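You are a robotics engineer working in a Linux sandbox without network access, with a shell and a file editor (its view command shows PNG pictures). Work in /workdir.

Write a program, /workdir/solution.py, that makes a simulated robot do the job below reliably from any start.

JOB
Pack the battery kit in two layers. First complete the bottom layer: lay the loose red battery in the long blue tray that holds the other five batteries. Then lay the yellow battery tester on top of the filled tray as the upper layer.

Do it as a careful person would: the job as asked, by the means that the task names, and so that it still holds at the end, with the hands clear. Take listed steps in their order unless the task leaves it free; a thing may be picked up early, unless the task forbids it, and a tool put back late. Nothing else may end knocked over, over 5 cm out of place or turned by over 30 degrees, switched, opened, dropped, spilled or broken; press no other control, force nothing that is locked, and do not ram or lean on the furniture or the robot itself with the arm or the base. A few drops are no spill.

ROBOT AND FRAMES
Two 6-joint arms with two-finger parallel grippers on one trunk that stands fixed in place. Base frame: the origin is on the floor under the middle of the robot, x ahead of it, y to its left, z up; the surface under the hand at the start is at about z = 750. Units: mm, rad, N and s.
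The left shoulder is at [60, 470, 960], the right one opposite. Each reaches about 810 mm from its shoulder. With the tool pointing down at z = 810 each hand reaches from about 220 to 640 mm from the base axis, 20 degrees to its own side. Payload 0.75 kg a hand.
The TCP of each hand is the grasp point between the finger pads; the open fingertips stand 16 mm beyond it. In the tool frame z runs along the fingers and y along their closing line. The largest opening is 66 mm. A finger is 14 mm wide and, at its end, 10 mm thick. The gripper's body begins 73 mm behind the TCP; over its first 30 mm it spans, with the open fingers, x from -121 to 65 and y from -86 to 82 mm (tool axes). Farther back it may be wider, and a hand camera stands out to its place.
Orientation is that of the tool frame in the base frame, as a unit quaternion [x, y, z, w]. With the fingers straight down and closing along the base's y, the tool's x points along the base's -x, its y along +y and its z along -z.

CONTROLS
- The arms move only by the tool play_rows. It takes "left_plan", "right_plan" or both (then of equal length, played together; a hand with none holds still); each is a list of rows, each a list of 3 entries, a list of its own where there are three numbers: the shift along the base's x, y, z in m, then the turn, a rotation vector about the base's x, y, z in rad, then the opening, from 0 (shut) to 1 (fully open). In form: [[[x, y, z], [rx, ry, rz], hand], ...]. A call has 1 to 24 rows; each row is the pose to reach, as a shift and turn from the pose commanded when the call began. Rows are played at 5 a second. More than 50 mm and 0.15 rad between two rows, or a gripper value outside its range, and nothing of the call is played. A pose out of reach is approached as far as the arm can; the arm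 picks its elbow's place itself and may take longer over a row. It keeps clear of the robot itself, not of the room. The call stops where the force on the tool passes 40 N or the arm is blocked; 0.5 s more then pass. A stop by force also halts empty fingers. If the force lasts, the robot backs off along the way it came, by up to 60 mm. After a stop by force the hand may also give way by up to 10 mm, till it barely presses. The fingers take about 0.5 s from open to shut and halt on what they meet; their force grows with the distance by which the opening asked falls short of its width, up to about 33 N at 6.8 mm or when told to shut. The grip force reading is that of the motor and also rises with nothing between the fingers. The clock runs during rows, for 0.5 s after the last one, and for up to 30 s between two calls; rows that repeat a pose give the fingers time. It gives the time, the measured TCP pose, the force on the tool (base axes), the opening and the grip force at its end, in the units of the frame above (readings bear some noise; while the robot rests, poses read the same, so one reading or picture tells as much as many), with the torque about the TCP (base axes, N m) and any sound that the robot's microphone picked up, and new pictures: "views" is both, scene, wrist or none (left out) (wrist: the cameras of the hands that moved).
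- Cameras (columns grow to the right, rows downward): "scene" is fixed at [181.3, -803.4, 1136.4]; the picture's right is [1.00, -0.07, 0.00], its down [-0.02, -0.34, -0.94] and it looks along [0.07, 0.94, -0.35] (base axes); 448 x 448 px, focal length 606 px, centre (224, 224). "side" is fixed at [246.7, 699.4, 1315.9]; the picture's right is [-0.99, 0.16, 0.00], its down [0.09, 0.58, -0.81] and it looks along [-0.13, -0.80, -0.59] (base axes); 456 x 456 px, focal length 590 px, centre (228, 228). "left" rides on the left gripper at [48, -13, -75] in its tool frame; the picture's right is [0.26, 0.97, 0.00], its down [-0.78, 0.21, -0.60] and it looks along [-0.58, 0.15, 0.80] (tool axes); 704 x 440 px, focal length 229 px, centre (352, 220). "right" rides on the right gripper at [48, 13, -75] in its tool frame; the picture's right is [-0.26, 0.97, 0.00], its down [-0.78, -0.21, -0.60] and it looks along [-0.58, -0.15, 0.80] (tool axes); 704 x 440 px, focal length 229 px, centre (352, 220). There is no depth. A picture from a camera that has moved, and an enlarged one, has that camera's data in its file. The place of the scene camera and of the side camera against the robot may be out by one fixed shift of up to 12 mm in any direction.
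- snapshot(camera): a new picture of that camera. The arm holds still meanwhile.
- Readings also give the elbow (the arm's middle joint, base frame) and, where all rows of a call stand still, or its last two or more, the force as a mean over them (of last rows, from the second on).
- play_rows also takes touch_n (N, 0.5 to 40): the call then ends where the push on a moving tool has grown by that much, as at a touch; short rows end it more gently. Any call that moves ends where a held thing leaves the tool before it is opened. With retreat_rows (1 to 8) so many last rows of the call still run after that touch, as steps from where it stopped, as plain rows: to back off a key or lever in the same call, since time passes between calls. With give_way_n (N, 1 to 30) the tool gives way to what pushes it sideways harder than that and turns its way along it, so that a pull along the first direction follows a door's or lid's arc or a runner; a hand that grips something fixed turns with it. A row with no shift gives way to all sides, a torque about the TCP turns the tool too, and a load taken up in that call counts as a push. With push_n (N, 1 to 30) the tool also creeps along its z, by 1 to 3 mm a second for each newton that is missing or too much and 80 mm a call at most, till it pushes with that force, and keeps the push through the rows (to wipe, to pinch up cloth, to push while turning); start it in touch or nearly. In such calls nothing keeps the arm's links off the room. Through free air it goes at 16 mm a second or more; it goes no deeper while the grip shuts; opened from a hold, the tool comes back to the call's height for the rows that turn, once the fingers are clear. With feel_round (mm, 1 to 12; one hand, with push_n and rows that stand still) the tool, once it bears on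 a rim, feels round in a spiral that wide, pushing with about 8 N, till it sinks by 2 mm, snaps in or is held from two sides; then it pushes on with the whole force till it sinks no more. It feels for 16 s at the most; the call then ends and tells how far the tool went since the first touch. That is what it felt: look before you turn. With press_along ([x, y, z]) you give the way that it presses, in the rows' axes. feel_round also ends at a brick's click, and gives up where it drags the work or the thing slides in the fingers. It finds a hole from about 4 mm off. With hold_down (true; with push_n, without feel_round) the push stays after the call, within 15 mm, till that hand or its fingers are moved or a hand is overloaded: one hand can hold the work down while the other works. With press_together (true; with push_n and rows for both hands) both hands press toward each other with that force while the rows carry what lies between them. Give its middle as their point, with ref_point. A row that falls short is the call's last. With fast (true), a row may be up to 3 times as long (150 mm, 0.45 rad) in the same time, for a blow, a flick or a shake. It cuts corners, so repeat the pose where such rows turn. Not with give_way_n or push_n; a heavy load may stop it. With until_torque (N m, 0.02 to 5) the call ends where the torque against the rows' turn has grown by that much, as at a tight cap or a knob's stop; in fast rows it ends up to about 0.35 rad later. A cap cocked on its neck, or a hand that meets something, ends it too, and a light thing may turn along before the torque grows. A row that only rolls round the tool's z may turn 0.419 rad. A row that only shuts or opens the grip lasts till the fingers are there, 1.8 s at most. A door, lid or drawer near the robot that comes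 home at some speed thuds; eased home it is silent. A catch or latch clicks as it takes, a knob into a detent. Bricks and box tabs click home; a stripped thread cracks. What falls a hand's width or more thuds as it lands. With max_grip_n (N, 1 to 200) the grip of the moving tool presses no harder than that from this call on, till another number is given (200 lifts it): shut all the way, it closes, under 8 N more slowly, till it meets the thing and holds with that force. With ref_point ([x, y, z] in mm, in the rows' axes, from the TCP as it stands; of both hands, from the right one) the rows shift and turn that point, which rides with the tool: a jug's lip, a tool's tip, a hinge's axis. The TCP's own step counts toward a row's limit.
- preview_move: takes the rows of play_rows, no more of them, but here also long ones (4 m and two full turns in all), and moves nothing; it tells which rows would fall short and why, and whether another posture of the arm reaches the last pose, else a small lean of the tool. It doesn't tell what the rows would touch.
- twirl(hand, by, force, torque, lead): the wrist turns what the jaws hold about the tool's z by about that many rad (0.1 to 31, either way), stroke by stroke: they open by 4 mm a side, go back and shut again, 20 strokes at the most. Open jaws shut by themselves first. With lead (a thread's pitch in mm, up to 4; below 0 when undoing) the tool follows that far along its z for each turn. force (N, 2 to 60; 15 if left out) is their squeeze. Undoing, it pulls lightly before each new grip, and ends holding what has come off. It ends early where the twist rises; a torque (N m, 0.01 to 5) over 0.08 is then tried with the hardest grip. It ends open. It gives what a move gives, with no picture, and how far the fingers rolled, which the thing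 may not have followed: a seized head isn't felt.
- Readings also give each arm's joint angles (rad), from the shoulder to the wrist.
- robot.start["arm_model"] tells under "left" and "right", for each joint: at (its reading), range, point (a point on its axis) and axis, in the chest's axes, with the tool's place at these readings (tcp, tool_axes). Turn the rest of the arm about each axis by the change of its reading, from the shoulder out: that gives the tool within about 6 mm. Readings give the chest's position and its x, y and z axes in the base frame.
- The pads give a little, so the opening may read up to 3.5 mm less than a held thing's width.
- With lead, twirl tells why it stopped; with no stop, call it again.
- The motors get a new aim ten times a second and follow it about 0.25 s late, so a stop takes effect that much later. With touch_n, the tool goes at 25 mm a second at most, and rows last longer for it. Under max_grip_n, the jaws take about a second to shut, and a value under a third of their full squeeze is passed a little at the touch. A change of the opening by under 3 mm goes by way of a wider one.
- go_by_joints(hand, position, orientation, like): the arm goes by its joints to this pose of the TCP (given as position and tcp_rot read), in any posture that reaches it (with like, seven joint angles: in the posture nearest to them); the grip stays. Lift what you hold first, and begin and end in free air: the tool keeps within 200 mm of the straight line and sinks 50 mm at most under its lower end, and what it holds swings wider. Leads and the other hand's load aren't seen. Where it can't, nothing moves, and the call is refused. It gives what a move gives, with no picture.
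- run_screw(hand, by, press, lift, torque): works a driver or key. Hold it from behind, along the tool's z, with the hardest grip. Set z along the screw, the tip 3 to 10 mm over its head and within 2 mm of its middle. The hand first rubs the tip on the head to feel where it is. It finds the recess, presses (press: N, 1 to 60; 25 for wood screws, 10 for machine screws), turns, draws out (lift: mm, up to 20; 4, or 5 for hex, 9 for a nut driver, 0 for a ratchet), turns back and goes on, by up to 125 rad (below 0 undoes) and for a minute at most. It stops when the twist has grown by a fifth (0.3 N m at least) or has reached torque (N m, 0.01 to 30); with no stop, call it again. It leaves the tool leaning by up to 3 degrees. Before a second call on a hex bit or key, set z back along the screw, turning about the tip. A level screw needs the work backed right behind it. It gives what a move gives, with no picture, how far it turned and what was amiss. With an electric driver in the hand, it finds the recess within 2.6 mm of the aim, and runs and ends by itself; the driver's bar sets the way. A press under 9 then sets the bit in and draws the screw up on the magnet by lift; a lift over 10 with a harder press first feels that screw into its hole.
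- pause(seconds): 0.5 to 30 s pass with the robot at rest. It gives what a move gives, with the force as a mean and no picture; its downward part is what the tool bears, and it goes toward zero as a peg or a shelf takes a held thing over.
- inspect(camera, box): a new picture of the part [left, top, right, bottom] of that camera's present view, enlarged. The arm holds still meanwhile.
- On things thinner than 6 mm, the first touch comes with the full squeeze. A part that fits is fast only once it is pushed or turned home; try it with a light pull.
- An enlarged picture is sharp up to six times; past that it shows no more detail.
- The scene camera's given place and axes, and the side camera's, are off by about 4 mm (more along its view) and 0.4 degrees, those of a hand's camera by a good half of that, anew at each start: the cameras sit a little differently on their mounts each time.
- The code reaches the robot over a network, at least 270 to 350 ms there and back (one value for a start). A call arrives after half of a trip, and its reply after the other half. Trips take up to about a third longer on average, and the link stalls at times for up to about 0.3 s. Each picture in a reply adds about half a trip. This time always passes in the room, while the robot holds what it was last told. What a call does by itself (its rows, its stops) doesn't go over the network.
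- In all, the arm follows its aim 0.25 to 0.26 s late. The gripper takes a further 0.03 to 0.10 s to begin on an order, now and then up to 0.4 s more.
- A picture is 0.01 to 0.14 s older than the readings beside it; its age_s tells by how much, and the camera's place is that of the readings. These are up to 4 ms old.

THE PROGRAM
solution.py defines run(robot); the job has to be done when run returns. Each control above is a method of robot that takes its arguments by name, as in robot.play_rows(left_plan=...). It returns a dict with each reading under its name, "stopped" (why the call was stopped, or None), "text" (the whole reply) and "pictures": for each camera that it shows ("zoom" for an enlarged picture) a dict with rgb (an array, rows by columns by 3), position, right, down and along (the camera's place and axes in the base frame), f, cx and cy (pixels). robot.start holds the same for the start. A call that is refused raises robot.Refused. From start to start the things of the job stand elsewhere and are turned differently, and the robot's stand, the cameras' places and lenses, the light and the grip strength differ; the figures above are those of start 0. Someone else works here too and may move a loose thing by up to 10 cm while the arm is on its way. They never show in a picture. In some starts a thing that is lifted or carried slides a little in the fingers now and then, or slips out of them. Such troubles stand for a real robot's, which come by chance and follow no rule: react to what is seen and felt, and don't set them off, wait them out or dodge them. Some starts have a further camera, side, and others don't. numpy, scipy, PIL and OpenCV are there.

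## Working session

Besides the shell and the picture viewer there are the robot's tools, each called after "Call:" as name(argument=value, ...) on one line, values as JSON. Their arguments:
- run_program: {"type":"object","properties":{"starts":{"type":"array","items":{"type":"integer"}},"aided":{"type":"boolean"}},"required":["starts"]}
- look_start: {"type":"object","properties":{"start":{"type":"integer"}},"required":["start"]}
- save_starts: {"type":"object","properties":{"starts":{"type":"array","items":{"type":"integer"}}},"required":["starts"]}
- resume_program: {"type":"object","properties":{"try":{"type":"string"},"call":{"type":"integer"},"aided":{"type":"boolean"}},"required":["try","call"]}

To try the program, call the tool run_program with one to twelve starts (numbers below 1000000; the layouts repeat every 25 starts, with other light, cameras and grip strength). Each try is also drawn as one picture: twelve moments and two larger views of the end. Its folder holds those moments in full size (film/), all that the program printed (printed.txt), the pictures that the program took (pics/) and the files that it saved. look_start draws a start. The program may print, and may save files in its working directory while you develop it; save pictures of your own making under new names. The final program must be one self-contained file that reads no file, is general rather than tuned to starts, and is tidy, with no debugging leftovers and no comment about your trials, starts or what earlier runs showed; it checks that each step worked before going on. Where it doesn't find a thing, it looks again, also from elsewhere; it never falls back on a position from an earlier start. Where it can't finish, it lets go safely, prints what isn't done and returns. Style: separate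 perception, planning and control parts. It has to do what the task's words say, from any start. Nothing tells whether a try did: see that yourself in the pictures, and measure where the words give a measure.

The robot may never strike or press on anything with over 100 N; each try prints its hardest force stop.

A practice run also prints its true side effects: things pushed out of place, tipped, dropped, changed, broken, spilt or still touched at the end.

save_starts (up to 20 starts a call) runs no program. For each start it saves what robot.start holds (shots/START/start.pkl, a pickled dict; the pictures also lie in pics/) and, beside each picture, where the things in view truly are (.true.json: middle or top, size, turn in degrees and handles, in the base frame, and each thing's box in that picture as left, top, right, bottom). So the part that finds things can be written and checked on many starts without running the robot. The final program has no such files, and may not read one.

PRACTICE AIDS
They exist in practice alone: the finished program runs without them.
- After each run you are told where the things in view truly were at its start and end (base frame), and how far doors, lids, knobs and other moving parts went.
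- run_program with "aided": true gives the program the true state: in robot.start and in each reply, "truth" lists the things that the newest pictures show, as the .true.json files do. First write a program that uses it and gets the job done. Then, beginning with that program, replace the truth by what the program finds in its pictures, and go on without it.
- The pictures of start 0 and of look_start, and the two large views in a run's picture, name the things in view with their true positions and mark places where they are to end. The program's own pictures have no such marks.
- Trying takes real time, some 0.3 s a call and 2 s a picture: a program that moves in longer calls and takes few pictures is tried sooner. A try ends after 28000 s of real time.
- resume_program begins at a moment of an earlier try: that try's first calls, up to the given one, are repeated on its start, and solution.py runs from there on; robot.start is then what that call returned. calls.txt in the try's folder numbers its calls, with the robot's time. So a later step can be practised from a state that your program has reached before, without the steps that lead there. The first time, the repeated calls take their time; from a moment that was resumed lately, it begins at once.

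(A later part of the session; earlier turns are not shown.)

```bash
cd /workdir && cat src/d_control.py
```

```text
# ========================================================================================= control

class Setback(Exception):
    """A step has not worked; the attempt is given up and the job looked at anew."""


class Lost(Setback):
    """No camera has found a thing where a hand can get at it."""


class Hand:
    """Moves one arm. Its joints are soft, so each move is the step from the reading to the goal."""
    TOUCH = 12.0        # N
    PLAY = 2.5 * DEG    # when the shoulder's aim turns back, friction holds the joint for about so long

    def __init__(self, robot, side):
        self.robot, self.side, self.arm = robot, side, Arm(side)
        self.load = self.held = None        # the shape that it holds, and its pose in the tool frame
        self.origin = self.origin_z = None  # its pose as it took that up, and the height that it lay at
        self.read(robot.start)
        self.opening = FULL_OPENING

    def read(self, reply):
        axes = Rotation.from_quat(reply[f"{self.side}_tcp_rot"]).as_matrix()
        self.pose, self.width = Pose(reply[f"{self.side}_position"], axes), reply[f"{self.side}_grip_width"]

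    def play(self, origin, poses, **options):
        """Plays the steps from origin to each of the poses; tells whether the call was stopped."""
        rows = [[((pose.t - origin.t) / 1000).tolist(), turn_vector(pose.R @ origin.R.T).tolist(),
                 self.opening / FULL_OPENING] for pose in poses]
        reply = self.robot.play_rows(**{f"{self.side}_plan": rows}, **options)
        self.read(reply)
        if self.load and self.width < self.load.width - 6:
            lost, self.load = self.load, None
            raise Setback(f"the {lost.name} has slipped out of the fingers")
        return bool(reply["stopped"])

    def move(self, goal, stride=25, **options):
        """Goes straight to the goal and lets the arm settle; tells whether it was stopped on the way."""
        poses = [self.pose] + self.arm.path(self.pose, goal, stride)
        poses += poses[-1:] * 3
        return any(self.play(poses[first], poses[first + 1:first + 21], **options)
                   for first in range(0, len(poses) - 1, 20))

    def move_freely(self, goal, stride=25):
        if self.move(goal, stride):
            raise Setback(f"the {self.side} hand was stopped on its way")

    def set_opening(self, opening):
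        self.opening = opening
        self.play(self.pose, [self.pose] * 3)

    def open_wide(self):
        if self.opening < FULL_OPENING:
            self.set_opening(FULL_OPENING)

    def lowest_z(self, tool):
        points = self.held.apply(self.load.body) if self.load else fingertips(self.width)
        return tool.apply(points)[:, 2].min()

    def take_up_play(self, share=1.0):
        """Readies the shoulder to lift. Without that, the wrist would first swing the fingers sideways."""
        self.play(self.pose, [self.arm.lifted(self.pose, part * share * self.PLAY) for part in (0.6, 1)])

    def rise(self):
        """Straight up, till the fingers and the load pass over what stands on the table."""
        def lack():
            return TABLE_Z + (CARRY if self.load else 80) - self.lowest_z(self.pose)

        if lack() > 5:
            self.take_up_play()
        for _ in range(3):
            if lack() > 5:
                self.move_freely(self.pose.shifted(lack() * UP), 15)

    def travel(self, goal):
        if not self.pose.is_near(goal, 20, 10 * DEG):
            self.rise()
            self.move_freely(goal, 20 if self.load else 30)

    def miss(self, goal):
        """How far the hand is beside the goal."""
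        return np.linalg.norm((goal.t - self.pose.t)[:2])

    def line_up(self, goal):
        """Comes down to hover over the goal, then works off what friction has left sideways."""
        hover_z = goal.t[2] + max(TABLE_Z + HOVER - self.lowest_z(goal), 14 if self.load else 25)
        for _ in range(8):
            axes = goal.R if self.pose.angle_to(goal) > 1.2 * DEG else self.pose.R
            self.move_freely(Pose((*goal.t[:2], np.clip(self.pose.t[2], hover_z - 6, hover_z)), axes), 10)
            if self.miss(goal) < 1.5 and self.pose.t[2] < hover_z + 4:
                return

    def begin_to_sink(self, floor_z):
        """Steps down, holding its line, till the shoulder's play is taken up and the hand follows."""
        start = self.pose
        for _ in range(4):
            if self.pose.t[2] > max(start.t[2] - 3, floor_z + 1):
                self.move(Pose((*start.t[:2], max(self.pose.t[2] - 8, floor_z)), start.R), 5)

    def lower(self, goal):
        """Sinks to the goal or till it touches; tells how far over the goal it has ended."""
        touch, touches, axes = self.TOUCH + 24 * ramp(self.arm.span(goal), 500, Arm.REACH), 0, self.pose.R
        self.begin_to_sink(goal.t[2])
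        for step in range(5):
            left = self.pose.t[2] - goal.t[2]
            if left < 0.7:
                break
            sink = np.clip(goal.t - self.pose.t, (-left / 6, -left / 6, -left), left / 6)
            touched = self.move(Pose(self.pose.t + sink, self.pose.R if step else axes), 5, touch_n=float(touch))
            short = self.pose.t[2] - goal.t[2]
            touches += touched
            stalled = step and ((not touches and 0.6 * left < short < 6) or short > 0.93 * left)
            if stalled or touches == 2 or (touched and short < 3):
                self.play(self.pose, [self.pose.shifted(np.clip(short + 1, 1, 3) * UP)])    # takes the weight off
                break
        return self.pose.t[2] - goal.t[2]

    def shut_on(self, hold):
        """Shuts the fingers, and tells whether they have met something as wide as the hold."""
        self.set_opening(0.0)
        if -4 < self.width - hold.width < 2:
            return True
        self.set_opening(hold.opening)
        return False

    def take_on(self, shape, held):
        """Notes what the fingers are shut on; from now on each move checks that it is still there."""
        self.load, self.held = shape, held
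        self.origin, self.origin_z = self.pose, self.lowest_z(self.pose)

    def tow(self, shift):
        """Draws the load over the table, with its weight partly taken."""
        start = self.pose
        self.take_up_play(0.8)
        self.move(Pose((*(start.t + shift)[:2], self.pose.t[2]), self.pose.R), 8)
        self.lower(Pose((*self.pose.t[:2], start.t[2]), self.pose.R))

    def release(self, opening):
        self.load = None
        self.set_opening(opening)
        self.rise()

    def put_back(self):
        over, down = (raised_to(self.origin, self.held.apply(self.load.body), z)
                      for z in (TABLE_Z + CARRY, self.origin_z))
        self.travel(over)
        self.line_up(down)
        self.lower(down)
        self.release(HANDLING[self.load].carry.opening)


class RoomCamera:
    """A fixed camera. It tells roughly where things are, so that a hand's camera can go there."""

    def __init__(self, robot, name):
        self.robot, self.name = robot, name
        self.cast = np.zeros(2)
        self.cast = self.view_of(robot.start["pictures"][name]).colour_cast()

    def view_of(self, picture):
        return View(picture, axes_of(picture), axes_of(picture).t, self.cast)

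    def sightings(self, shape):
        view = self.view_of(self.robot.snapshot(camera=self.name)["pictures"][self.name])
        for pose in search(view, shape, Pose(), *WORK_AREA):
            box = view.box_round(pose.apply(shape.body), 20)
            zoom = self.view_of(self.robot.inspect(camera=self.name, box=box)["pictures"]["zoom"])
            prior = Belief.about(pose, spread((20, 20, 0.5), (0.3 * DEG, 0.3 * DEG, 20 * DEG)),
                                 error_covariance=np.diag(spread(8, 0.4 * DEG)))
            belief = identify(zoom, shape, [prior])
            if belief:
                yield shape.upright(belief.pose)


class Eye:
    """A hand's camera. It learns how it sits on the hand, and how far off the hand's readings are."""
    ON_TABLE = (0.4, 0.3 * DEG)         # doubt about the height and the tilt of a thing
    LEVEL = (8.0, 0.7 * DEG)
    PROPPED = (8.0, 7 * DEG)

    def __init__(self, hand):
        self.hand = hand
        self.picture = hand.robot.start["pictures"][hand.side]
        self.mount = self.reported_mount = hand.pose.inverse() @ axes_of(self.picture)
        self.cast = np.zeros(2)
        self.view = None                # the picture in which it has last spotted something
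        self.error, self.learnt_at = np.zeros(6), hand.pose
        self.doubt = np.diag(spread((0.01, 0.01, 5), (3.5 * DEG, 3.5 * DEG, 1e-4)))

    def masked(self, frame, tool, with_load):
        for points in Fingers(self.hand.width).bulk:
            frame.hide(tool.apply(points))
        if with_load and self.hand.load:
            frame.hide((tool @ self.hand.held).apply(self.hand.load.body))
        return frame

    def frame_at(self, tool):
        return self.masked(Frame(self.picture, tool @ self.mount, tool.t), tool, True)

    def look(self, points=None, margin=15):
        """A new picture, enlarged round some points (as reported) if they are given."""
        hand, side = self.hand, self.hand.side
        if points is None:
            picture = hand.robot.snapshot(camera=side)["pictures"][side]
        else:
            box = self.frame_at(hand.pose).box_round(points, margin)
            picture = hand.robot.inspect(camera=side, box=box)["pictures"]["zoom"]
        hand.pose = axes_of(picture) @ self.reported_mount.inverse()
        return self.masked(View(picture, hand.pose @ self.mount, hand.pose.t, self.cast), hand.pose, False)

    def calibrate(self):
        """Takes the colour cast from the table, and the camera's true place from the open fingertips."""
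        fingers, view = Fingers(self.hand.width), self.look()
        self.cast = self.cast + view.colour_cast()
        for reach in (6, 2):
            view = view.seen_from(self.hand.pose)
            view.unhide()
            seen = fit(view, fingers, Belief.about(Pose(), spread(2, 0.1 * DEG)), reach)
            if seen.support < 0.5:
                return False
            self.mount = seen.pose.inverse() @ self.mount
            if reach > 2:
                view = self.look(self.hand.pose.apply(fingertips(self.hand.width)), 20)
        return True

    def swing_to(self, point):
        """Turns the learnt error with the arm, about its shoulder, to where the TCP is at a point."""
        (x0, y0, _), (x1, y1, _) = (t - self.hand.arm.shoulder for t in (self.learnt_at.t, point))
        return np.kron(np.eye(2), turn((np.arctan2(y1, x1) - np.arctan2(y0, x0)) * UP))

    def to_reported(self, pivot):
        return true_to_reported(self.swing_to(pivot) @ self.error, pivot)

    def reported(self, pose):
        return self.to_reported(self.hand.pose.t) @ pose

    def prior(self, shape, pose, lie, reach):
        """What is known before a look about a thing that is within about reach of a pose."""
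        if lie == self.ON_TABLE:
            pose = level(*pose.t[:2], TABLE_Z + shape.rest, pose.yaw)
        tool, swing = self.hand.pose, self.swing_to(self.hand.pose.t)
        change = np.linalg.norm(tool.t - self.learnt_at.t) / 100 + tool.angle_to(self.learnt_at)
        drift = spread((0, 0, 0.4 + change), np.array([1, 1, 0]) * (0.2 + 0.4 * change) * DEG)
        return Belief.about(pose, spread((reach, reach, lie[0]), (lie[1], lie[1], reach * DEG)),
                            swing @ self.error, swing @ self.doubt @ swing.T + np.diag(drift))

    def learn(self, shape, belief):
        self.error, self.doubt, self.learnt_at = belief.error, belief.covariance[6:, 6:], self.hand.pose
        return shape.upright(belief.pose)

    def priors(self, shape, pose):
        """The ways in which a thing may lie at about a level pose, the likeliest first."""
        if shape is TRAY or pose.t[2] < TABLE_Z + shape.rest + 3:
            yield self.prior(shape, pose, self.ON_TABLE, 20)
        if shape is not TRAY:
            yield self.prior(shape, pose, self.LEVEL, 20)
        for x, y in shape.leans:
            yield self.prior(shape, pose @ Pose((0, 0, 5), turn((x * DEG, y * DEG, 0))), self.PROPPED, 20)

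    def spot(self, shape, centre, half_size, base_z=TABLE_Z):
        """Searches a region for a thing and checks each candidate in an enlarged picture."""
        view = self.look()
        for pose in search(view, shape, self.to_reported(view.pivot), centre, half_size, base_z):
            self.view = self.look(self.reported(pose).apply(shape.body))
            belief = identify(self.view, shape, self.priors(shape, pose))
            if belief:
                return self.learn(shape, belief)
        return None

    def follow(self, shape, pose):
        """Measures a thing again that should still be at a pose."""
        lie = self.ON_TABLE if abs(pose.t[2] - TABLE_Z - shape.rest) < 2 else self.LEVEL
        lie = (3.0, 2 * DEG) if pose.R[2, 2] < np.cos(2 * DEG) else lie
        view = self.look(self.reported(pose).apply(shape.body))
        belief = fit(view, shape, self.prior(shape, pose, lie, 5))
        if not belief.confirmed(support=0.6):
            raise Setback(f"the {shape.name} is no longer seen where it was")
        return self.learn(shape, belief)

    def measure_load(self, view):
        """Updates where the held thing sits in the fingers, if the picture shows that."""
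        hand = self.hand
        for doubt in (1, 4):
            prior = Belief.about(hand.held, spread((3 * doubt, 1, 2 * doubt), np.array([1, 3 * doubt, 1]) * DEG))
            belief = fit(view.seen_from(hand.pose), hand.load, prior, 6 * doubt)
            if belief.confirmed():
                hand.held = squared(hand.load, belief.pose)
                return True
        return False

    def check_load(self):
        return self.measure_load(self.look((self.hand.pose @ self.hand.held).apply(self.hand.load.body)))

    def follow_tray(self, tray, reach):
        """Measures the load and, past it, as much of the tray as is in view."""
        view = self.look()
        self.measure_load(view)
        prior = self.prior(TRAY, tray, self.ON_TABLE, reach / 2)
        belief = fit(self.masked(view, self.hand.pose, True), TRAY, prior, reach)
        if belief.confirmed(support=0.6, visible=0.1):
            return self.learn(TRAY, belief)
        if belief.visible > 0.2:
            raise Setback("the tray is no longer seen where it was")
        return tray
```

```bash
cd /workdir && cat src/c_planning.py
```

```text
# ======================================================================================== planning

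DOWN = np.diag([-1.0, 1.0, -1.0])       # the tool pointing down, with its camera on the robot's side
FULL_OPENING = 66.0
CARRY = 55.0                            # how high over the table a thing is carried
HOVER = 31.0                            # how high over the table the fingers or the load are lined up


@dataclass(frozen=True)
class Hold:
    """A place at which the fingers can take a thing."""
    point: tuple            # between the fingers, in the thing's frame
    yaw: float              # of the tool against the thing, give or take half a turn
    width: float            # of the thing there
    opening: float          # of the fingers on the way down to it
    tip_height: float       # of the fingertips over what it lies on


@dataclass(frozen=True)
class Handling:
    """How a thing is taken and laid down."""
    carry: Hold
    tows: tuple             # holds for drawing it over the table, when something is in the way of that one
    release: float          # opening of the fingers when they let it go
    pitches: tuple          # leans of the tool along the fingers' width to choose from, in degrees
    rolls: tuple            # leans along their closing line
    max_tilt: float         # by which it may be off level as it is laid down


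HANDLING = {
    BATTERY: Handling(carry=Hold((6, 0, 0), 0, 14, 32, 2.5),
                      tows=(*(Hold((x, 0, 0), 0, 14, 24, 1.3) for x in (-12, 24)),
                            *(Hold((6, y, 0), np.pi / 2, 50, 62, 1.3) for y in (-6, 6))),
                      release=17, pitches=(0, -8, 8, 16, 24), rolls=(0, -5, 5, -10, 10, -15, 15),
                      max_tilt=16 * DEG),
    TESTER: Handling(carry=Hold((0, 0, 14), 0, 50, 66, 5.5),
                     tows=(*(Hold((x, 0, 14), 0, 50, 62, 5.5) for x in (-42, 42)),
                           Hold((26, 0, 24), 0, 50, 62, TRAY.rim + 1)),
                     release=62, pitches=tuple(range(-10, 41, 5)), rolls=(0, -4, 4),
                     max_tilt=11 * DEG)}


def tool_axes(heading, lean=np.zeros(3)):
    return turn(heading * UP) @ turn(lean) @ DOWN


def heading_and_lean(tool):
    """The inverse of tool_axes."""
    _, _, z, w = Rotation.from_matrix(tool.R @ DOWN).as_quat()
    heading = wrap(2 * np.arctan2(z, w))
    return heading, turn_vector(turn(-heading * UP) @ tool.R @ DOWN)


def mirrored(points):
    return np.vstack([points, np.array(points) * (1, -1, 1)])


def fingertips(opening):
    return mirrored([(x, opening / 2 + 2, Fingers.tip_z) for x in (-7, 7)])


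def hand_points(opening):
    """Points that bound the fingers and the gripper's body, in the tool frame."""
    y = opening / 2
    fingers = [(side * x, reach, z) for side in (-1, 1) for x, reach, z in
               ((8, y + 11, 16), (15, y + 26, -15), (15, y + 26, -35), (29, y + 26, -55), (29, 59, -68))]
    return mirrored(fingers + [(x, side, z) for x in (65, 0, -121) for side in (0, 86) for z in (-73, -103)])


def raised_to(tool, points, floor_z, direction=UP):
    """The tool shifted along that direction till the lowest of its points is at floor_z."""
    return tool.shifted(direction * (floor_z - tool.apply(points)[:, 2].min()) / direction[2])


class Arm:
    """What poses one arm can take, and how it gets from one to the next."""
    UPPER, FORE, HAND = 305.9, 300.0, 200.0
    EASY, REACH = 545.0, 578.0                  # from shoulder to wrist; farther out, friction reads as a push
    PLATFORM_X, PLATFORM_Z = 178.0, 845.0       # the robot's own platform, with a margin

    def __init__(self, side):
        self.sign = 1 if side == "left" else -1
        self.shoulder = np.array([60.0, 470.0 * self.sign, 960.0])

    def wrist(self, tool):
        """The wrist's middle, from the shoulder."""
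        return tool.t - self.HAND * tool.R[:, 2] - self.shoulder

    def azimuth(self, tool):
        x, y, _ = self.wrist(tool)
        return np.arctan2(y, x)

    def twist(self, tool):
        return wrap(heading_and_lean(tool)[0] - self.azimuth(tool))

    def wrist_angles(self, tool):
        """The forearm's roll, the wrist's bend and the hand's roll."""
        wrist = self.wrist(tool)
        span = np.linalg.norm(wrist)
        elbow = np.arccos(min((span ** 2 + self.FORE ** 2 - self.UPPER ** 2) / (2 * span * self.FORE), 1))
        forearm = turn(self.azimuth(tool) * UP) @ turn((0, np.arccos(wrist[2] / span) + elbow, 0))
        return Rotation.from_matrix(forearm.T @ tool.R).as_euler("ZYZ")

    def eased(self, tool, reach=REACH, back=0.0):
        """The pose leant toward the shoulder as far as is needed to reach it, and that lean.

        With back, it is then drawn back by so much along the fingers."""
        inward, length = self.shoulder - tool.t, self.HAND + back
        distance = np.linalg.norm(inward)
        allowed = np.arccos(np.clip((distance ** 2 + length ** 2 - reach ** 2) / (2 * distance * length), -1, 1))
        lean = max(np.arccos(np.clip(-tool.R[:, 2] @ inward / distance, -1, 1)) - allowed, 0)
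        axis = np.cross(inward, tool.R[:, 2])
        return Pose(tool.t, turn(lean * axis / np.linalg.norm(axis)) @ tool.R) @ Pose((0, 0, -back)), lean

    def lifted(self, tool, angle):
        """The pose after the shoulder alone has lifted the arm by an angle."""
        axis = turn(self.azimuth(tool) * UP) @ (0, -1, 0)
        return Pose(self.shoulder, turn(angle * axis)) @ tool.shifted(-self.shoulder)

    def span(self, tool):
        return np.linalg.norm(self.wrist(tool))

    def effort(self, tool):
        """What speaks against a pose: a stretched arm and a twisted wrist."""
        return (max(self.span(tool) - self.EASY, 0) / 25) ** 2 + (self.twist(tool) / 2) ** 2

    def can_take(self, tool, opening, slack=0.0):
        """Whether the joints allow the pose, and the hand is clear of the platform and the table."""
        roll, bend, spin = self.wrist_angles(tool) / DEG
        points = tool.apply(hand_points(opening))
        body = points[hand_points(opening)[:, 2] < -60]
        return (abs(roll) < 100 + slack and 20 - slack < bend < 115 + slack
                and max(abs(spin), abs(self.twist(tool)) / DEG) < 158 + slack
                and body[:, 2].min() > TABLE_Z + 28 - slack
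                and not np.any((points[:, 0] < self.PLATFORM_X - slack) & (points[:, 2] < self.PLATFORM_Z - slack)))

    def path(self, start, goal, stride):
        """Poses along a straight line, gentle at both ends, that keep the hand's roll in its range."""
        (heading, lean), (_, last_lean) = heading_and_lean(start), heading_and_lean(goal)
        swing = self.twist(goal) - self.twist(start) + wrap(self.azimuth(goal) - self.azimuth(start))
        rows = max(np.linalg.norm(goal.t - start.t) / stride, (abs(swing) + np.linalg.norm(last_lean - lean)) / 0.11)
        speeds = np.minimum(np.arange(1, np.ceil(rows) + 3), 2)
        shares = np.cumsum(np.minimum(speeds, speeds[::-1]))
        poses = [Pose(start.t + share * (goal.t - start.t),
                      tool_axes(heading + share * swing, lean + share * (last_lean - lean)))
                 for share in shares / shares[-1]]
        return [self.eased(pose, self.REACH + 3)[0] for pose in poses]

    def lookouts(self):
        """Poses from which the camera sees a part of the table; the hand rests at the first."""
        places = ((290, 380, 0), (330, 330, -90), (400, 280, 0), (340, 150, 0), (330, 200, 90), (240, 250, 0))
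        return [self.eased(Pose((x, y * self.sign, 1000), tool_axes(heading * DEG * self.sign)), self.EASY)[0]
                for x, y, heading in places]

    def over(self, pose, distance):
        """A pose that points at a long thing from a distance, so that it lies across the picture."""
        tools = [Pose(pose.t, tool_axes(pose.yaw + side * np.pi / 2)) for side in (-1, 1)]
        return self.eased(min(tools, key=self.effort), self.EASY, distance)[0]


@dataclass(frozen=True)
class Grip:
    """A hold on a thing, and how the tool is turned for it."""
    shape: Shape
    hold: Hold
    flip: float
    pitch: float
    roll: float

    @property
    def carries(self):
        return self.hold is HANDLING[self.shape].carry

    def tool_for(self, thing):
        """The tool's pose for taking the thing where it lies."""
        hold = self.hold
        axes = tool_axes(hold.yaw + self.flip, (0, -self.pitch, 0)) @ turn((self.roll, 0, 0))
        floor_z = hold.tip_height - self.shape.rest
        tool = raised_to(Pose(hold.point, axes), fingertips(hold.opening), floor_z, -axes[:, 2])
        return self.shape.upright(thing) @ tool


def hindrance(grip, thing, blocked):
    """What speaks against a grip on a thing at a pose in the tray's frame.

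    The tray's wall may reach into the room that the fingers, and the camera's view of them, need.
    blocked lists the holds at which the fingers have failed to get round the thing."""
    room = [(x * (7 + up / 4) + max(x, 0) * up / 4, y * (grip.hold.opening / 2 + 10 + up / 4), Fingers.tip_z - up)
            for x in np.linspace(-1, 1, 5) for y in np.linspace(-1, 1, 21) for up in (0, 6, 12, 18)]
    points = grip.tool_for(thing).apply(room)
    depth = np.minimum(TRAY.wall / 2 + 3 - abs(TRAY.beyond_wall(points)), TRAY.rim - points[:, 2])
    cost = 40 * max(depth.max(), 0) + 70 * blocked.count(grip.hold)
    if grip.carries:
        return cost
    outside = TRAY.beyond_wall(thing.apply([grip.shape.middle]))[0] > 0
    return cost + 100 + grip.hold.tip_height if outside else np.inf


def way_clear(shape, thing, tray):
    """A shift over the table that leaves room for the fingers between a thing and the tray.

    The table may end just short of either, so the thing goes no nearer to the robot than they are."""
    low, high = shape.body[:, :2].min(0), shape.body[:, :2].max(0)
    body = plane_grid((low + high) / 2, (high - low) / 2 + 1, 4, 0).reshape(-1, 3)
    fingers = plane_grid(shape.middle[:2], (14, HANDLING[shape].carry.opening / 2 + 18), 4, 0).reshape(-1, 3)

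    def clearance(points, shift):
        return TRAY.beyond_wall((tray.inverse() @ thing.shifted(shift)).apply(points)).min()

    def worth(shift):
        on_the_way = min(clearance(body, share * shift) for share in np.linspace(0.1, 1, 10))
        pushes_tray = max(min(clearance(body, np.zeros(3)), 8) - on_the_way, 0)
        return (min(clearance(fingers, shift), 15) - 4 * pushes_tray
                - np.linalg.norm(shift) / 25 - abs(thing.t[0] + shift[0] - tray.t[0]) / 10)

    shifts = [turn(angle * DEG * UP) @ (length, 0, 0) for angle in range(0, 360, 5) for length in (40, 70, 100, 135)]
    return max((shift for shift in shifts if shift[0] > min(tray.t[0] - thing.t[0], 0) - 0.5), key=worth)


def squared(shape, held):
    """A thing's pose in the tool frame once the shut fingers have centred and aligned it."""
    along = held.R[:, 0] * (1, 0, 1) / np.linalg.norm(held.R[::2, 0])
    across = np.array([0.0, -np.sign(along[0]), 0.0])
    axes = np.column_stack([along, across, np.cross(along, across)])
    return Pose(held.apply(shape.middle) * (1, 0, 1) - axes @ shape.middle, axes)


def berths(shape, gap):
    """Poses in the tray's frame at which the thing may end, each with what speaks against it."""
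    if shape is BATTERY:
        return [(gap @ level(0, 0, 0, flip) @ Pose(-shape.middle), 0.0) for flip in (0, np.pi)]
    layer = TRAY.floor + BATTERY.width
    lengthwise = [(level(x, y, layer, flip), (x / 10) ** 2 + (y / 4) ** 2)
                  for x in (0, -6, 6, -12, 12) for y in (0, -4, 4) for flip in (0, np.pi)]
    # A hand that can't reach these lays it across the rims, from where the other hand takes it on.
    return lengthwise + [(level(x, 0, TRAY.rim, side * np.pi / 2), 15.0) for x in (0, -40, 40) for side in (-1, 1)]


def tool_for_laying(arm, shape, held, place, to_reported):
    """The tool's pose, as it will be reported, that lays the held thing at a place; and its tilt."""
    tool = place @ held.inverse()
    pivot = tool.t
    tool, tilt = arm.eased(to_reported(pivot) @ tool)
    lowest = np.vstack([held.apply(shape.body), fingertips(HANDLING[shape].release) + 1.8 * UP])
    floor_z = place.apply(shape.middle)[2] - shape.middle[2] - shape.rest
    return to_reported(pivot) @ raised_to(to_reported(pivot).inverse() @ tool, lowest, floor_z), tilt


def best_berth(arm, shape, held, tray, options, to_reported, slack=0.0):
    """The cost and pose of the best berth that the arm can lay the held thing in, or None."""
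    handling, best = HANDLING[shape], None
    for berth, cost in sorted(options, key=lambda option: option[1]):
        if best and cost >= best[0]:
            break
        tool, tilt = tool_for_laying(arm, shape, held, tray @ berth, to_reported)
        if tilt < handling.max_tilt + slack * DEG / 2 and arm.can_take(tool, handling.release, slack):
            cost += (3 * tilt / handling.max_tilt) ** 2 + arm.effort(tool)
            best = (cost, berth) if best is None or cost < best[0] else best
    return best


def reachable_grips(arm, shape, hold, thing, to_reported):
    """The grips at a hold that the arm can take, each with what speaks against it."""
    for flip, pitch in itertools.product((0, np.pi), HANDLING[shape].pitches):
        for roll in HANDLING[shape].rolls:
            grip = Grip(shape, hold, flip, pitch * DEG, roll * DEG)
            tool = grip.tool_for(thing)
            tool = to_reported(tool.t) @ tool
            if arm.eased(tool)[1] == 0 and arm.can_take(tool, hold.opening):
                yield (pitch / 20) ** 2 + (roll / 6) ** 2 + arm.effort(tool), grip
                break


def best_grip(arm, shape, thing, tray, options, to_reported, extra_cost):
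    """The cost and grip with which the arm best takes the thing to a berth, or else tows it; or None."""
    handling, choices = HANDLING[shape], []
    for hold in (handling.carry, *handling.tows):
        for cost, grip in reachable_grips(arm, shape, hold, thing, to_reported):
            if grip.carries:
                held = squared(shape, grip.tool_for(thing).inverse() @ thing)
                berth = best_berth(arm, shape, held, tray, options, to_reported)
                cost += berth[0] if berth else np.inf
            choices.append((cost + extra_cost(grip), grip))
    return min((choice for choice in choices if choice[0] < np.inf), key=lambda choice: choice[0], default=None)


def tray_viewpoint(arm, goal, start, tray, frame_at, opening):
    """A pose on the way to a goal from which the camera sees an end and a side of the tray past the load.

    The load stays over the free table: the edge may be just short of its way, and other things beyond."""
    heading = turn(heading_and_lean(goal)[0] * UP)
    near, far = sorted((start.t[0], goal.t[0]))

    def worth(tool):
        points, _, visible = outline_samples(frame_at(tool), TRAY, tray)
        ends, left, right = (min(np.sum(part), 8) for part in
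                             (abs(points[:, 0]) > 97, points[:, 1] > 41, points[:, 1] < -41))
        detour = np.linalg.norm(tool.t - start.t) + np.linalg.norm(goal.t - tool.t)
        return visible + ends / 16 + (left + right) / 32 - detour / 500 + min(tool.t[0] - near, 40) / 150

    shifts = itertools.product(range(-150, 61, 30), range(-105, 106, 35), [0])
    tools = [tool for tool, lean in (arm.eased(goal.shifted(heading @ shift)) for shift in shifts)
             if lean < 12 * DEG and arm.can_take(tool, opening) and near < tool.t[0] < far + 40]
    return max(tools + [goal], key=worth)


def is_packed(shape, thing, tray):
    """Whether the battery lies on the tray's floor, or the tester level on top of the tray."""
    pose = tray.inverse() @ thing
    x, y, z = pose.apply(shape.middle * (1, 1, 0))
    if shape is BATTERY:
        return (abs(x) < TRAY.inside[0] and abs(y) < TRAY.inside[1]
                and z < TRAY.floor + shape.rest + 6 and abs(pose.R[2, 0]) < np.sin(12 * DEG))
    return (abs(x) < 22 and abs(y) < 13 and abs(z - TRAY.rim) < 7
            and pose.R[2, 2] > np.cos(6 * DEG) and abs(wrap(pose.yaw, np.pi)) < 12 * DEG)
```

```bash
cd /workdir && cat src/a_geometry.py src/b_perception.py
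```

```text
"""Pack the battery kit: the red battery goes into the blue tray, the yellow tester on top of it.

Lengths are in mm and angles in rad. Things are found by colour, measured by fitting their outlines
to the hand cameras' pictures, and approached in stages with a fresh look before each one.
"""
import copy
import itertools
from dataclasses import dataclass, replace
from functools import partial

import cv2
import numpy as np
from scipy.spatial.transform import Rotation

# ======================================================================================== geometry

DEG = np.pi / 180
UP = np.array([0.0, 0.0, 1.0])
TABLE_Z = 750.0
WORK_AREA = ((390, 0), (250, 500))      # middle and half size of the part of the table that is searched


def turn(vector):
    return Rotation.from_rotvec(np.asarray(vector, float)).as_matrix()


def turn_vector(matrix):
    return Rotation.from_matrix(matrix).as_rotvec()


def wrap(angle, period=2 * np.pi):
    return (angle + period / 2) % period - period / 2


def ramp(value, zero, one):
    return np.clip((value - zero) / (one - zero), 0, 1)


class Pose:
    """A rigid placement: position t and rotation matrix R."""

    def __init__(self, t=(0, 0, 0), R=np.eye(3)):
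        self.t, self.R = np.array(t, float), np.array(R, float)

    def __matmul__(self, other):
        return Pose(self.apply(other.t), self.R @ other.R)

    def inverse(self):
        return Pose(-self.t @ self.R, self.R.T)

    def apply(self, points):
        return np.asarray(points, float) @ self.R.T + self.t

    def shifted(self, shift):
        return Pose(self.t + shift, self.R)

    def nudged(self, step):
        """Shifted by step[:3] and turned on the spot by the rotation vector step[3:]."""
        return Pose(self.t + step[:3], turn(step[3:]) @ self.R)

    def angle_to(self, other):
        return np.linalg.norm(turn_vector(other.R @ self.R.T))

    def is_near(self, other, distance, angle):
        return np.linalg.norm(other.t - self.t) < distance and self.angle_to(other) < angle

    @property
    def yaw(self):
        return np.arctan2(self.R[1, 0], self.R[0, 0])


def level(x, y, z, yaw):
    return Pose((x, y, z), turn(yaw * UP))


def axes_of(picture):
    """The camera's pose as a picture reports it."""
    axes = np.column_stack([picture["right"], picture["down"], picture["along"]])
    return Pose(picture["position"], Rotation.from_matrix(axes).as_matrix())


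# ====================================================================================== perception

def rounded_ring(x0, x1, half_width, radius, z):
    """Points round a rectangle with rounded corners at height z."""
    y = half_width - radius
    centres = np.repeat([(x1 - radius, y), (x0 + radius, y), (x0 + radius, -y), (x1 - radius, -y)], 5, 0)
    angles = (np.arange(4)[:, None] + np.linspace(0, 1, 5)).ravel() * np.pi / 2
    return np.c_[centres + radius * np.c_[np.cos(angles), np.sin(angles)], np.full(20, z)]


def bevelled_block(x0, x1, half_width, radius, z0, z1, bevel):
    return np.vstack([rounded_ring(x0 + inset, x1 - inset, half_width - inset, radius - inset, z)
                      for inset, z in ((bevel, z0), (0, z0 + bevel), (0, z1 - bevel), (bevel, z1))])


def disc(x, radius):
    angles = np.arange(24) * np.pi / 12
    return np.c_[np.full(24, x), radius * np.cos(angles), radius * np.sin(angles)]


class Shape:
    """The coloured part of a thing, as convex solids with marks of another colour on them."""
    name = colour = None
    covered_by = None       # the colour of what may lie over its outline
    solids = marks = ()
    footprint = None        # length and width of the coloured part
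    levels = None           # heights, in the thing's frame, between which it has that footprint
    rest = 0.0              # height of the thing's origin over what it lies on
    symmetric = True        # whether its outline is the same after half a turn
    leans = ()              # turns about its x and y, in degrees, at which it may be propped up

    def outlines(self, view, pose):
        """Closed lines in the thing's frame, each with 1 if the colour is inside it, else -1."""
        lines = []
        for parts, sign in ((self.solids, 1), (self.marks, -1)):
            for points in parts:
                pixels = view.project(pose.apply(points)).astype(np.float32)
                lines.append((points[cv2.convexHull(pixels, returnPoints=False).ravel()], sign))
        return lines

    def shows(self, points):
        """Which points of the outlines are modelled well enough to be fitted."""
        return np.ones(len(points), bool)

    def likeness(self, view, pose):
        """From 0 to 1, how much what has this outline in the picture is like the thing otherwise."""
        return 1.0

    def upright(self, pose):
        """The same placement, with any roll that makes no difference to the thing taken out."""
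        return pose


class Tray(Shape):
    name, colour, covered_by = "tray", "blue", "yellow"
    solids = [np.vstack([rounded_ring(inset - 100, 100 - inset, 42.6 - inset, 10 - inset, z)
                         for inset, z in ((0.8, 3.2), (0, 18.3), (1, 20))])]
    body = solids[0]
    footprint, levels = (200, 85), (3, 19)
    inside = np.array([94.0, 37.0])     # half length and half width of its floor
    floor, rim, wall = 3.7, 20.0, 6.0

    def beyond_wall(self, points):
        """How far points in the tray's frame lie outside the middle of its wall, seen from above."""
        return (abs(points[:, :2]) - self.inside).max(1) - self.wall / 2


class Tester(Shape):
    """The origin is the middle of its underside; x points to the end with the button."""
    name, colour = "tester", "yellow"
    solids = [bevelled_block(x0, x1, 24.95, 2.5, 6.4, top, 1.65)
              for x0, x1, top in ((6.4, 57.5, 26.5), (-52.5, 52.5, 23.1), (-57.5, -47.2, 25.9))]
    marks = [rounded_ring(13.1, 27.0, 18.9, 0.05, 26.55),
             np.vstack([rounded_ring(34.13, 49.87, 7.87, 7.87, z) for z in (26.5, 29.2)])]
    body = bevelled_block(-57.5, 57.5, 25, 2.5, 0, 27, 1)
    footprint, levels = (115, 50), (8, 23)
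    symmetric, leans = False, ((0, 0), (-20, 0), (20, 0), (0, -12), (0, 12))
    width, middle = 50.0, np.array([0.0, 0.0, 14.0])


class Battery(Shape):
    """The origin is on the axis, in the middle of the red sleeve; x points to the black band."""
    name, colour = "battery", "red"
    radius, half_sleeve, plus_face = 7.0, 18.55, 30.1
    body = np.vstack([disc(x, 7.0) for x in (-19, 31)])
    footprint, levels, rest = (36, 13), (-4.5, 4.5), 7.0
    symmetric, leans = False, ((0, -15), (0, 15))
    width, middle = 14.0, np.array([6.0, 0.0, 0.0])

    def facing_arc(self, eye, x, share=1.0):
        """Points round the battery at x, over that share of the side which faces the eye."""
        half_angle = np.arccos(min(self.radius / np.hypot(eye[1], eye[2]), 0.9))
        angles = np.arctan2(eye[2], eye[1]) + half_angle * share * np.linspace(-1, 1, 15)
        return np.c_[np.full(15, x), self.radius * np.cos(angles), self.radius * np.sin(angles)]

    def outlines(self, view, pose):
        eye = pose.inverse().apply(view.pose.t)
        minus, band = (self.facing_arc(eye, x) for x in (-self.half_sleeve, self.half_sleeve))
        if eye[0] < -self.half_sleeve:      # the red is seen to reach round to the metal end face
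            minus[2:-2] = minus[2:-2] * (1, 0.8, 0.8) - (0.5, 0, 0)
        lines = [(np.vstack([minus, band[::-1]]), 1)]
        if eye[0] - self.plus_face > 0.15 * np.linalg.norm(eye):
            lines.append((disc(self.plus_face, self.radius), 1))
        return lines

    def likeness(self, view, pose):
        """How black the band is."""
        eye = pose.inverse().apply(view.pose.t)
        sleeve, band = (view.brightness(pose.apply(np.vstack([self.facing_arc(eye, x, 0.6) for x in xs])))
                        for xs in ((-14, -4, 4, 14), (21, 24, 27)))
        return np.nan_to_num(ramp(band / sleeve, 0.7, 0.1), nan=0.0)

    def upright(self, pose):
        across = np.cross(UP, pose.R[:, 0])
        across /= np.linalg.norm(across)
        return Pose(pose.t, np.column_stack([pose.R[:, 0], across, np.cross(pose.R[:, 0], across)]))


class Fingers(Shape):
    """Both fingers in the tool frame, at a given opening."""
    name, colour = "fingers", "dark"
    tip_z = 16.6
    TIP = [(7.9, 0, tip_z), (-2.3, 0, tip_z), (8, 1.4, tip_z), (-2.3, 1.4, tip_z),
           (16, 0, -25), (-6.2, 0, -25), (16.7, 19, -25), (-6.2, 19, -25)]
    BULK = [(8, 0, 17), (-3, 0, 17), (8, 2, 17), (-3, 2, 17), (18, 0, -28), (19, 24, -28),
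            (-12, 24, -28), (20, 0, -62), (-25, 0, -62), (20, 45, -62), (-25, 45, -62)]

    def __init__(self, opening):
        self.solids, self.bulk = ([(np.array(points) + (0, opening / 2, 0)) * (1, side, 1)
                                   for side in (-1, 1)] for points in (self.TIP, self.BULK))
        self.bulk.append(np.array(list(itertools.product((-121, -20), (-90, 90), (-55, -73)))))

    def shows(self, points):
        return points[:, 2] > -12


TRAY, TESTER, BATTERY = Tray(), Tester(), Battery()


class Frame:
    """What a camera takes in from a pose, and a mask of the parts that nothing is known to hide."""

    def __init__(self, picture, pose, pivot):
        self.pose, self.pivot = pose, pivot     # the pose's error is a turn about the pivot
        self.focal = picture["f"]
        self.centre = np.array([picture["cx"], picture["cy"]]) - 0.5
        self.size = np.array(np.shape(picture["rgb"])[1::-1])
        self.unhide()

    def unhide(self):
        self.open = np.pad(np.ones(self.size[::-1] - 6, np.float32), 3)

    def project(self, points):
        local = (np.asarray(points, float) - self.pose.t) @ self.pose.R
        return self.centre + self.focal * local[..., :2] / np.maximum(local[..., 2:], 1)

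    def scale_at(self, point):
        """Pixels per mm at that point."""
        return self.focal / max((point - self.pose.t) @ self.pose.R[:, 2], 30)

    @staticmethod
    def sample(image, pixels):
        grid = pixels.astype(np.float32).reshape(len(pixels), -1, 2)
        values = cv2.remap(image, grid, None, cv2.INTER_LINEAR, borderMode=cv2.BORDER_REPLICATE)
        return values.reshape(pixels.shape[:-1] + image.shape[2:])

    def clear(self, pixels):
        return self.sample(self.open, pixels) > 0.5

    def hide(self, points):
        """Marks what lies behind the convex hull of these points as hidden."""
        hull = cv2.convexHull(self.project(points).clip(-2e4, 2e4).astype(np.int32))
        cv2.fillConvexPoly(self.open, hull, 0)
        cv2.polylines(self.open, [hull], True, 0, int(5 + self.focal / 80))

    def box_round(self, points, margin):
        """The part of the picture that holds these points, with a margin in mm."""
        pixels = self.project(points)
        border = margin * self.scale_at(points.mean(0))
        low, high = np.clip([pixels.min(0) - border, pixels.max(0) + border], 0, self.size)
        size = np.maximum(high - low, self.size / 7)
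        low = np.clip((low + high - size) / 2, 0, self.size - size)
        high = low + size
        return [int(value) for value in (*low, *high)]


class View(Frame):
    """A picture, with how much each of its pixels has of the colours that are looked for."""
    WOOD = np.array([0.10, 0.08])       # log(red / green) and log(green / blue) of the table top

    def __init__(self, picture, pose, pivot, cast):
        super().__init__(picture, pose, pivot)
        self.rgb = np.asarray(picture["rgb"], np.float32)
        logs = np.log(cv2.GaussianBlur(self.rgb, (0, 0), 0.6) + 8)
        self.chroma = (-np.diff(logs, axis=2) - cast).astype(np.float32)
        red_green, green_blue = self.chroma.transpose(2, 0, 1)
        self.colours = {
            "red": ramp(red_green, 0.25, 0.5) * ramp(green_blue, 0.45, 0.28),
            "yellow": ramp(green_blue, 0.3, 0.7) * ramp(red_green, 0.55, 0.4),
            "blue": ramp(red_green + green_blue, 0.08, -0.17),
            "dark": logs.max(2) / -1.2}

    def brightness(self, points):
        """The median brightness at those of the points that are in view; NaN if too few are."""
        pixels = self.project(points)
        pixels = pixels[self.clear(pixels)]
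        return np.median(self.sample(self.rgb, pixels).max(1)) if len(pixels) > 8 else np.nan

    def without(self, colour, margin):
        """The same view, with what has that colour taken as hiding things, out to a margin in pixels."""
        view = copy.copy(self)
        patches = cv2.blur(self.colours[colour], (3, 3)) > 0.5
        view.open = self.open * (cv2.distanceTransform(np.uint8(~patches), cv2.DIST_L2, 3) > margin)
        return view

    def seen_from(self, tool):
        """The same view, with its places given in the tool's frame."""
        view = copy.copy(self)
        view.pose, view.pivot = tool.inverse() @ self.pose, np.zeros(3)
        return view

    def colour_cast(self):
        """How far the table's colour in this picture is from its usual one."""
        pixels = self.project(plane_grid((380, 0), (130, 350), 10, TABLE_Z))
        pixels = pixels[self.clear(pixels)]
        if len(pixels) < 50:
            return np.zeros(2)
        light = self.sample(self.rgb, pixels).max(1)
        wood = self.sample(self.chroma, pixels[light >= np.median(light)])
        return np.clip(np.median(wood, 0) - self.WOOD, -0.15, 0.15)


def plane_grid(centre, half_size, cell, z):
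    """Points of a level plane, rows along y and columns along x."""
    xs, ys = (np.arange(c - h, c + h, cell) for c, h in zip(centre, half_size))
    x, y = np.meshgrid(xs, ys)
    return np.dstack([x, y, np.full(x.shape, z)])


def spread(shift, angle):
    """Variances of a pose: of its shift along and its turn about x, y and z."""
    return np.r_[np.ones(3) * shift, np.ones(3) * angle] ** 2


def true_to_reported(error, pivot):
    """The change of frame from true places to those at which a hand with that error finds them."""
    return Pose(pivot) @ Pose(pivot).nudged(error).inverse()


@dataclass
class Belief:
    """A joint Gaussian estimate of a thing's pose and of the error in the camera's reported pose."""
    pose: Pose
    error: np.ndarray       # the shift and the turn that take the reported pose to the true one
    covariance: np.ndarray  # of the thing's six numbers, then of the error's
    support: float = 0.0    # share of the visible outline that lay on an edge of the thing's colour
    visible: float = 0.0    # share of the outline that was in view
    strain: float = 0.0     # how far the picture drew it from the prior, in standard deviations

    @classmethod
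    def about(cls, pose, variances, error=np.zeros(6), error_covariance=1e-10 * np.eye(6)):
        covariance = np.diag(np.r_[variances, np.zeros(6)])
        covariance[6:, 6:] = error_covariance
        return cls(pose, error, covariance)

    def stepped(self, step):
        return replace(self, pose=self.pose.nudged(step[:6]), error=self.error + step[6:])

    def in_view(self, view):
        return true_to_reported(self.error, view.pivot) @ self.pose

    def confirmed(self, support=0.7, visible=0.25):
        return self.support > support and self.visible > visible and self.strain < 5


def outline_samples(view, shape, pose):
    """Visible points of the shape's outline, their normals in the picture, and the share in view."""
    lines = [(line, sign, view.project(pose.apply(line))) for line, sign in shape.outlines(view, pose)]
    points, normals, in_view, in_all = [], [], 0.0, 1e-9
    for line, sign, corners in lines:
        steps = np.linalg.norm(np.roll(line, -1, 0) - line, axis=1)
        sides = np.roll(corners, -1, 0) - corners
        count = int(np.clip(np.linalg.norm(sides, axis=1).sum() / 4, 24, 200))
        ends = np.cumsum(steps)
        arc = (np.arange(count) + 0.5) * ends[-1] / count
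        k = np.searchsorted(ends, arc)
        left = ((ends[k] - arc) / steps[k])[:, None]
        samples = left * line[k] + (1 - left) * np.roll(line, -1, 0)[k]
        pixels = view.project(pose.apply(samples))
        outward = np.sign(cv2.contourArea(corners.astype(np.float32), True)) * sides[k, ::-1] * (1, -1)
        outward /= np.linalg.norm(outward, axis=1, keepdims=True) + 1e-9
        outer = shape.shows(samples)
        for other, other_sign, polygon in lines:
            if other is not line and sign == other_sign:
                polygon = polygon.astype(np.float32)
                outer &= np.array([cv2.pointPolygonTest(polygon, tuple(p), True) < 0.5 for p in pixels])
        seen = outer & view.clear(pixels)
        points.append(samples[seen])
        normals.append(sign * outward[seen])
        in_view += seen.mean() * ends[-1]
        in_all += outer.mean() * ends[-1]
    return np.vstack(points), np.vstack(normals), in_view / in_all


def find_edges(view, colour, pixels, normals, reach):
    """Along each normal, the offset at which the colour ends, and how clearly it does."""
    offsets = np.arange(-reach - 5, reach + 5.1, 0.5)
    tracks = pixels[:, None] + offsets[:, None] * normals[:, None]
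    sideways = (normals[:, ::-1] * (-1, 1))[:, None]
    amount, rgb = (sum(view.sample(image, tracks + k * sideways) for k in (-1, 0, 1)) / 3
                   for image in (view.colours[colour], view.rgb))
    total = np.cumsum(np.pad(amount, ((0, 0), (1, 0))), 1)
    k = np.arange(10, len(offsets) - 10)
    drop = (total[:, k] - total[:, k - 6] - total[:, k + 7] + total[:, k + 1]) / 6
    drop *= view.clear(tracks)[:, k]
    best = np.argmax(drop * (1 - 0.3 * (offsets[k] / reach) ** 2), 1)
    rows = np.arange(len(pixels))
    window = k[best, None] + np.arange(-3, 4)
    slope = (np.gradient(rgb, axis=1) ** 2).sum(2)[rows[:, None], window] + 1e-6
    slope = np.maximum(slope - 0.4 * slope.max(1, keepdims=True), 0)
    return (slope * offsets[window]).sum(1) / slope.sum(1), drop[rows, best]


def fit(view, shape, prior, reach_mm=10):
    """Updates a belief by moving the shape's outline onto the picture's edges, coarse to fine."""
    scale = view.scale_at(prior.in_view(view).t)
    view = view.without(shape.covered_by, 2 + 2 * scale) if shape.covered_by else view
    noise = 0.4 + 0.04 * scale
    stiffness = np.linalg.inv(prior.covariance)
    step, probes = np.zeros(12), 1e-4 * np.eye(12)
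    for reach in np.geomspace(np.clip(reach_mm * scale, 5, 80), 3, 8):
        pose = prior.stepped(step).in_view(view)
        points, normals, visible = outline_samples(view, shape, pose)
        if len(points) < 10:
            return replace(prior, support=0.0, visible=0.0)
        pixels = view.project(pose.apply(points))
        offsets, clearness = find_edges(view, shape.colour, pixels, normals, reach)
        edges = pixels + offsets[:, None] * normals

        def misfit(trial):
            moved = view.project(prior.stepped(trial).in_view(view).apply(points))
            return ((moved - edges) * normals).sum(1)

        for _ in range(2):
            residual = misfit(step)
            jacobian = np.column_stack([misfit(step + probe) - residual for probe in probes]) / 1e-4
            weight = (clearness > 0.25) / (1 + (residual / max(noise, reach / 4)) ** 2)
            weight *= 20 * visible / len(points) / max(noise, reach / 8) ** 2
            information = stiffness + (jacobian.T * weight) @ jacobian
            step = step - np.linalg.solve(information, stiffness @ step + jacobian.T @ (weight * residual))
    support = np.mean((clearness > 0.25) & (abs(misfit(step)) < 0.6 + 2.5 * noise))
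    return replace(prior.stepped(step), covariance=np.linalg.inv(information), support=support,
                   visible=visible, strain=np.sqrt(step @ stiffness @ step))


def search(view, shape, to_reported, centre, half_size, base_z=TABLE_Z):
    """Level poses in a region at which the colour's footprint matches the shape's, best first."""
    length, width = shape.footprint
    cell = max(1.5, width / 16)
    layers = []
    for height in shape.levels:
        grid = plane_grid(centre, half_size, cell, base_z + shape.rest + height)
        pixels = view.project(to_reported.apply(grid))
        layers.append(view.sample(view.colours[shape.colour], pixels) * view.clear(pixels))
    footprint = np.minimum(*layers)

    border = 8 + width / 5
    count = int(np.hypot(length / 2 + border, width / 2 + border) / cell)
    x, y = np.meshgrid(*[np.arange(-count, count + 1) * cell] * 2)
    yaws, scores = np.arange(0, np.pi, 7.5 * DEG), []
    for yaw in yaws:
        outside = np.maximum(abs(x * np.cos(yaw) + y * np.sin(yaw)) - length / 2,
                             abs(y * np.cos(yaw) - x * np.sin(yaw)) - width / 2)
        inner, ring = outside < 0, (outside > border / 4) & (outside < border)
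        kernel = inner / inner.sum() - 2 * ring / ring.sum()
        scores.append(cv2.filter2D(footprint, -1, kernel.astype(np.float32), borderType=cv2.BORDER_CONSTANT))
    best, best_yaw = np.max(scores, 0), yaws[np.argmax(scores, 0)]
    poses = []
    while len(poses) < 4 and best.max() > 0.2:
        row, column = np.unravel_index(best.argmax(), best.shape)
        poses.append(level(*grid[row, column, :2], base_z + shape.rest, best_yaw[row, column]))
        cv2.circle(best, (int(column), int(row)), int(0.6 * length / cell), 0, -1)
    return poses


def identify(view, shape, priors):
    """Fits the shape either way round from each prior; gives the best that the picture bears out, or None.

    The first priors are the likeliest, so a later one has to fit clearly better."""
    best, best_score = None, 0.0
    for rank, prior in enumerate(priors):
        half_turn = np.r_[0, 0, 0, np.pi * prior.pose.R[:, 2], np.zeros(6)]
        for start in [prior] if shape.symmetric else [prior, prior.stepped(half_turn)]:
            belief = fit(view, shape, start)
            likeness = shape.likeness(view, belief.in_view(view)) if belief.confirmed() else 0
            score = likeness + belief.support - 0.06 * min(rank, 2)
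            if likeness > 0.2 and score > best_score:
                best, best_score = belief, score
        if best and best.support > 0.88:
            break
    return best


def widest_gap(view, tray):
    """The pose, in the tray's frame, of the middle of the freest place for a battery across it."""
    grid = plane_grid((0, 0), TRAY.inside, 1, TRAY.floor + BATTERY.rest)
    pixels = view.project(tray.apply(grid))
    chroma, seen = view.sample(view.chroma, pixels), view.clear(pixels)
    unlike_floor = np.linalg.norm(chroma - np.median(chroma[seen], 0), axis=2)
    coloured = unlike_floor > np.maximum(0.1, 0.25 * cv2.dilate(unlike_floor, np.ones((3, 3))))
    taken = np.uint8((coloured | ~seen) & (abs(grid[..., 1]) < 26))
    for step, size in ((cv2.MORPH_OPEN, (5, 1)), (cv2.MORPH_CLOSE, (1, 5)), (cv2.MORPH_OPEN, (7, 7))):
        taken = cv2.morphologyEx(taken, step, np.ones(size, np.uint8))
    taken[:, [0, -1]] = 1
    room = cv2.distanceTransform(1 - taken, cv2.DIST_L2, 5)
    axis = np.outer(np.linspace(-21, 21, 15), (1, 0, 0))

    def worth(pose):
        """The battery needs room all along, and the fingers need more of it round its middle."""
        clearance = view.sample(room, pose.apply(axis)[:, :2] + TRAY.inside)
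        askew = abs(pose.yaw - np.pi / 2)
        return min(clearance.min(), 12) + clearance[4:-4].min() + clearance[4:-4].mean() - askew

    places = itertools.product(range(-80, 81), (-6, 0, 6), range(65, 116, 5))
    return max((level(x, y, grid[0, 0, 2], yaw * DEG) for x, y, yaw in places), key=worth)
```

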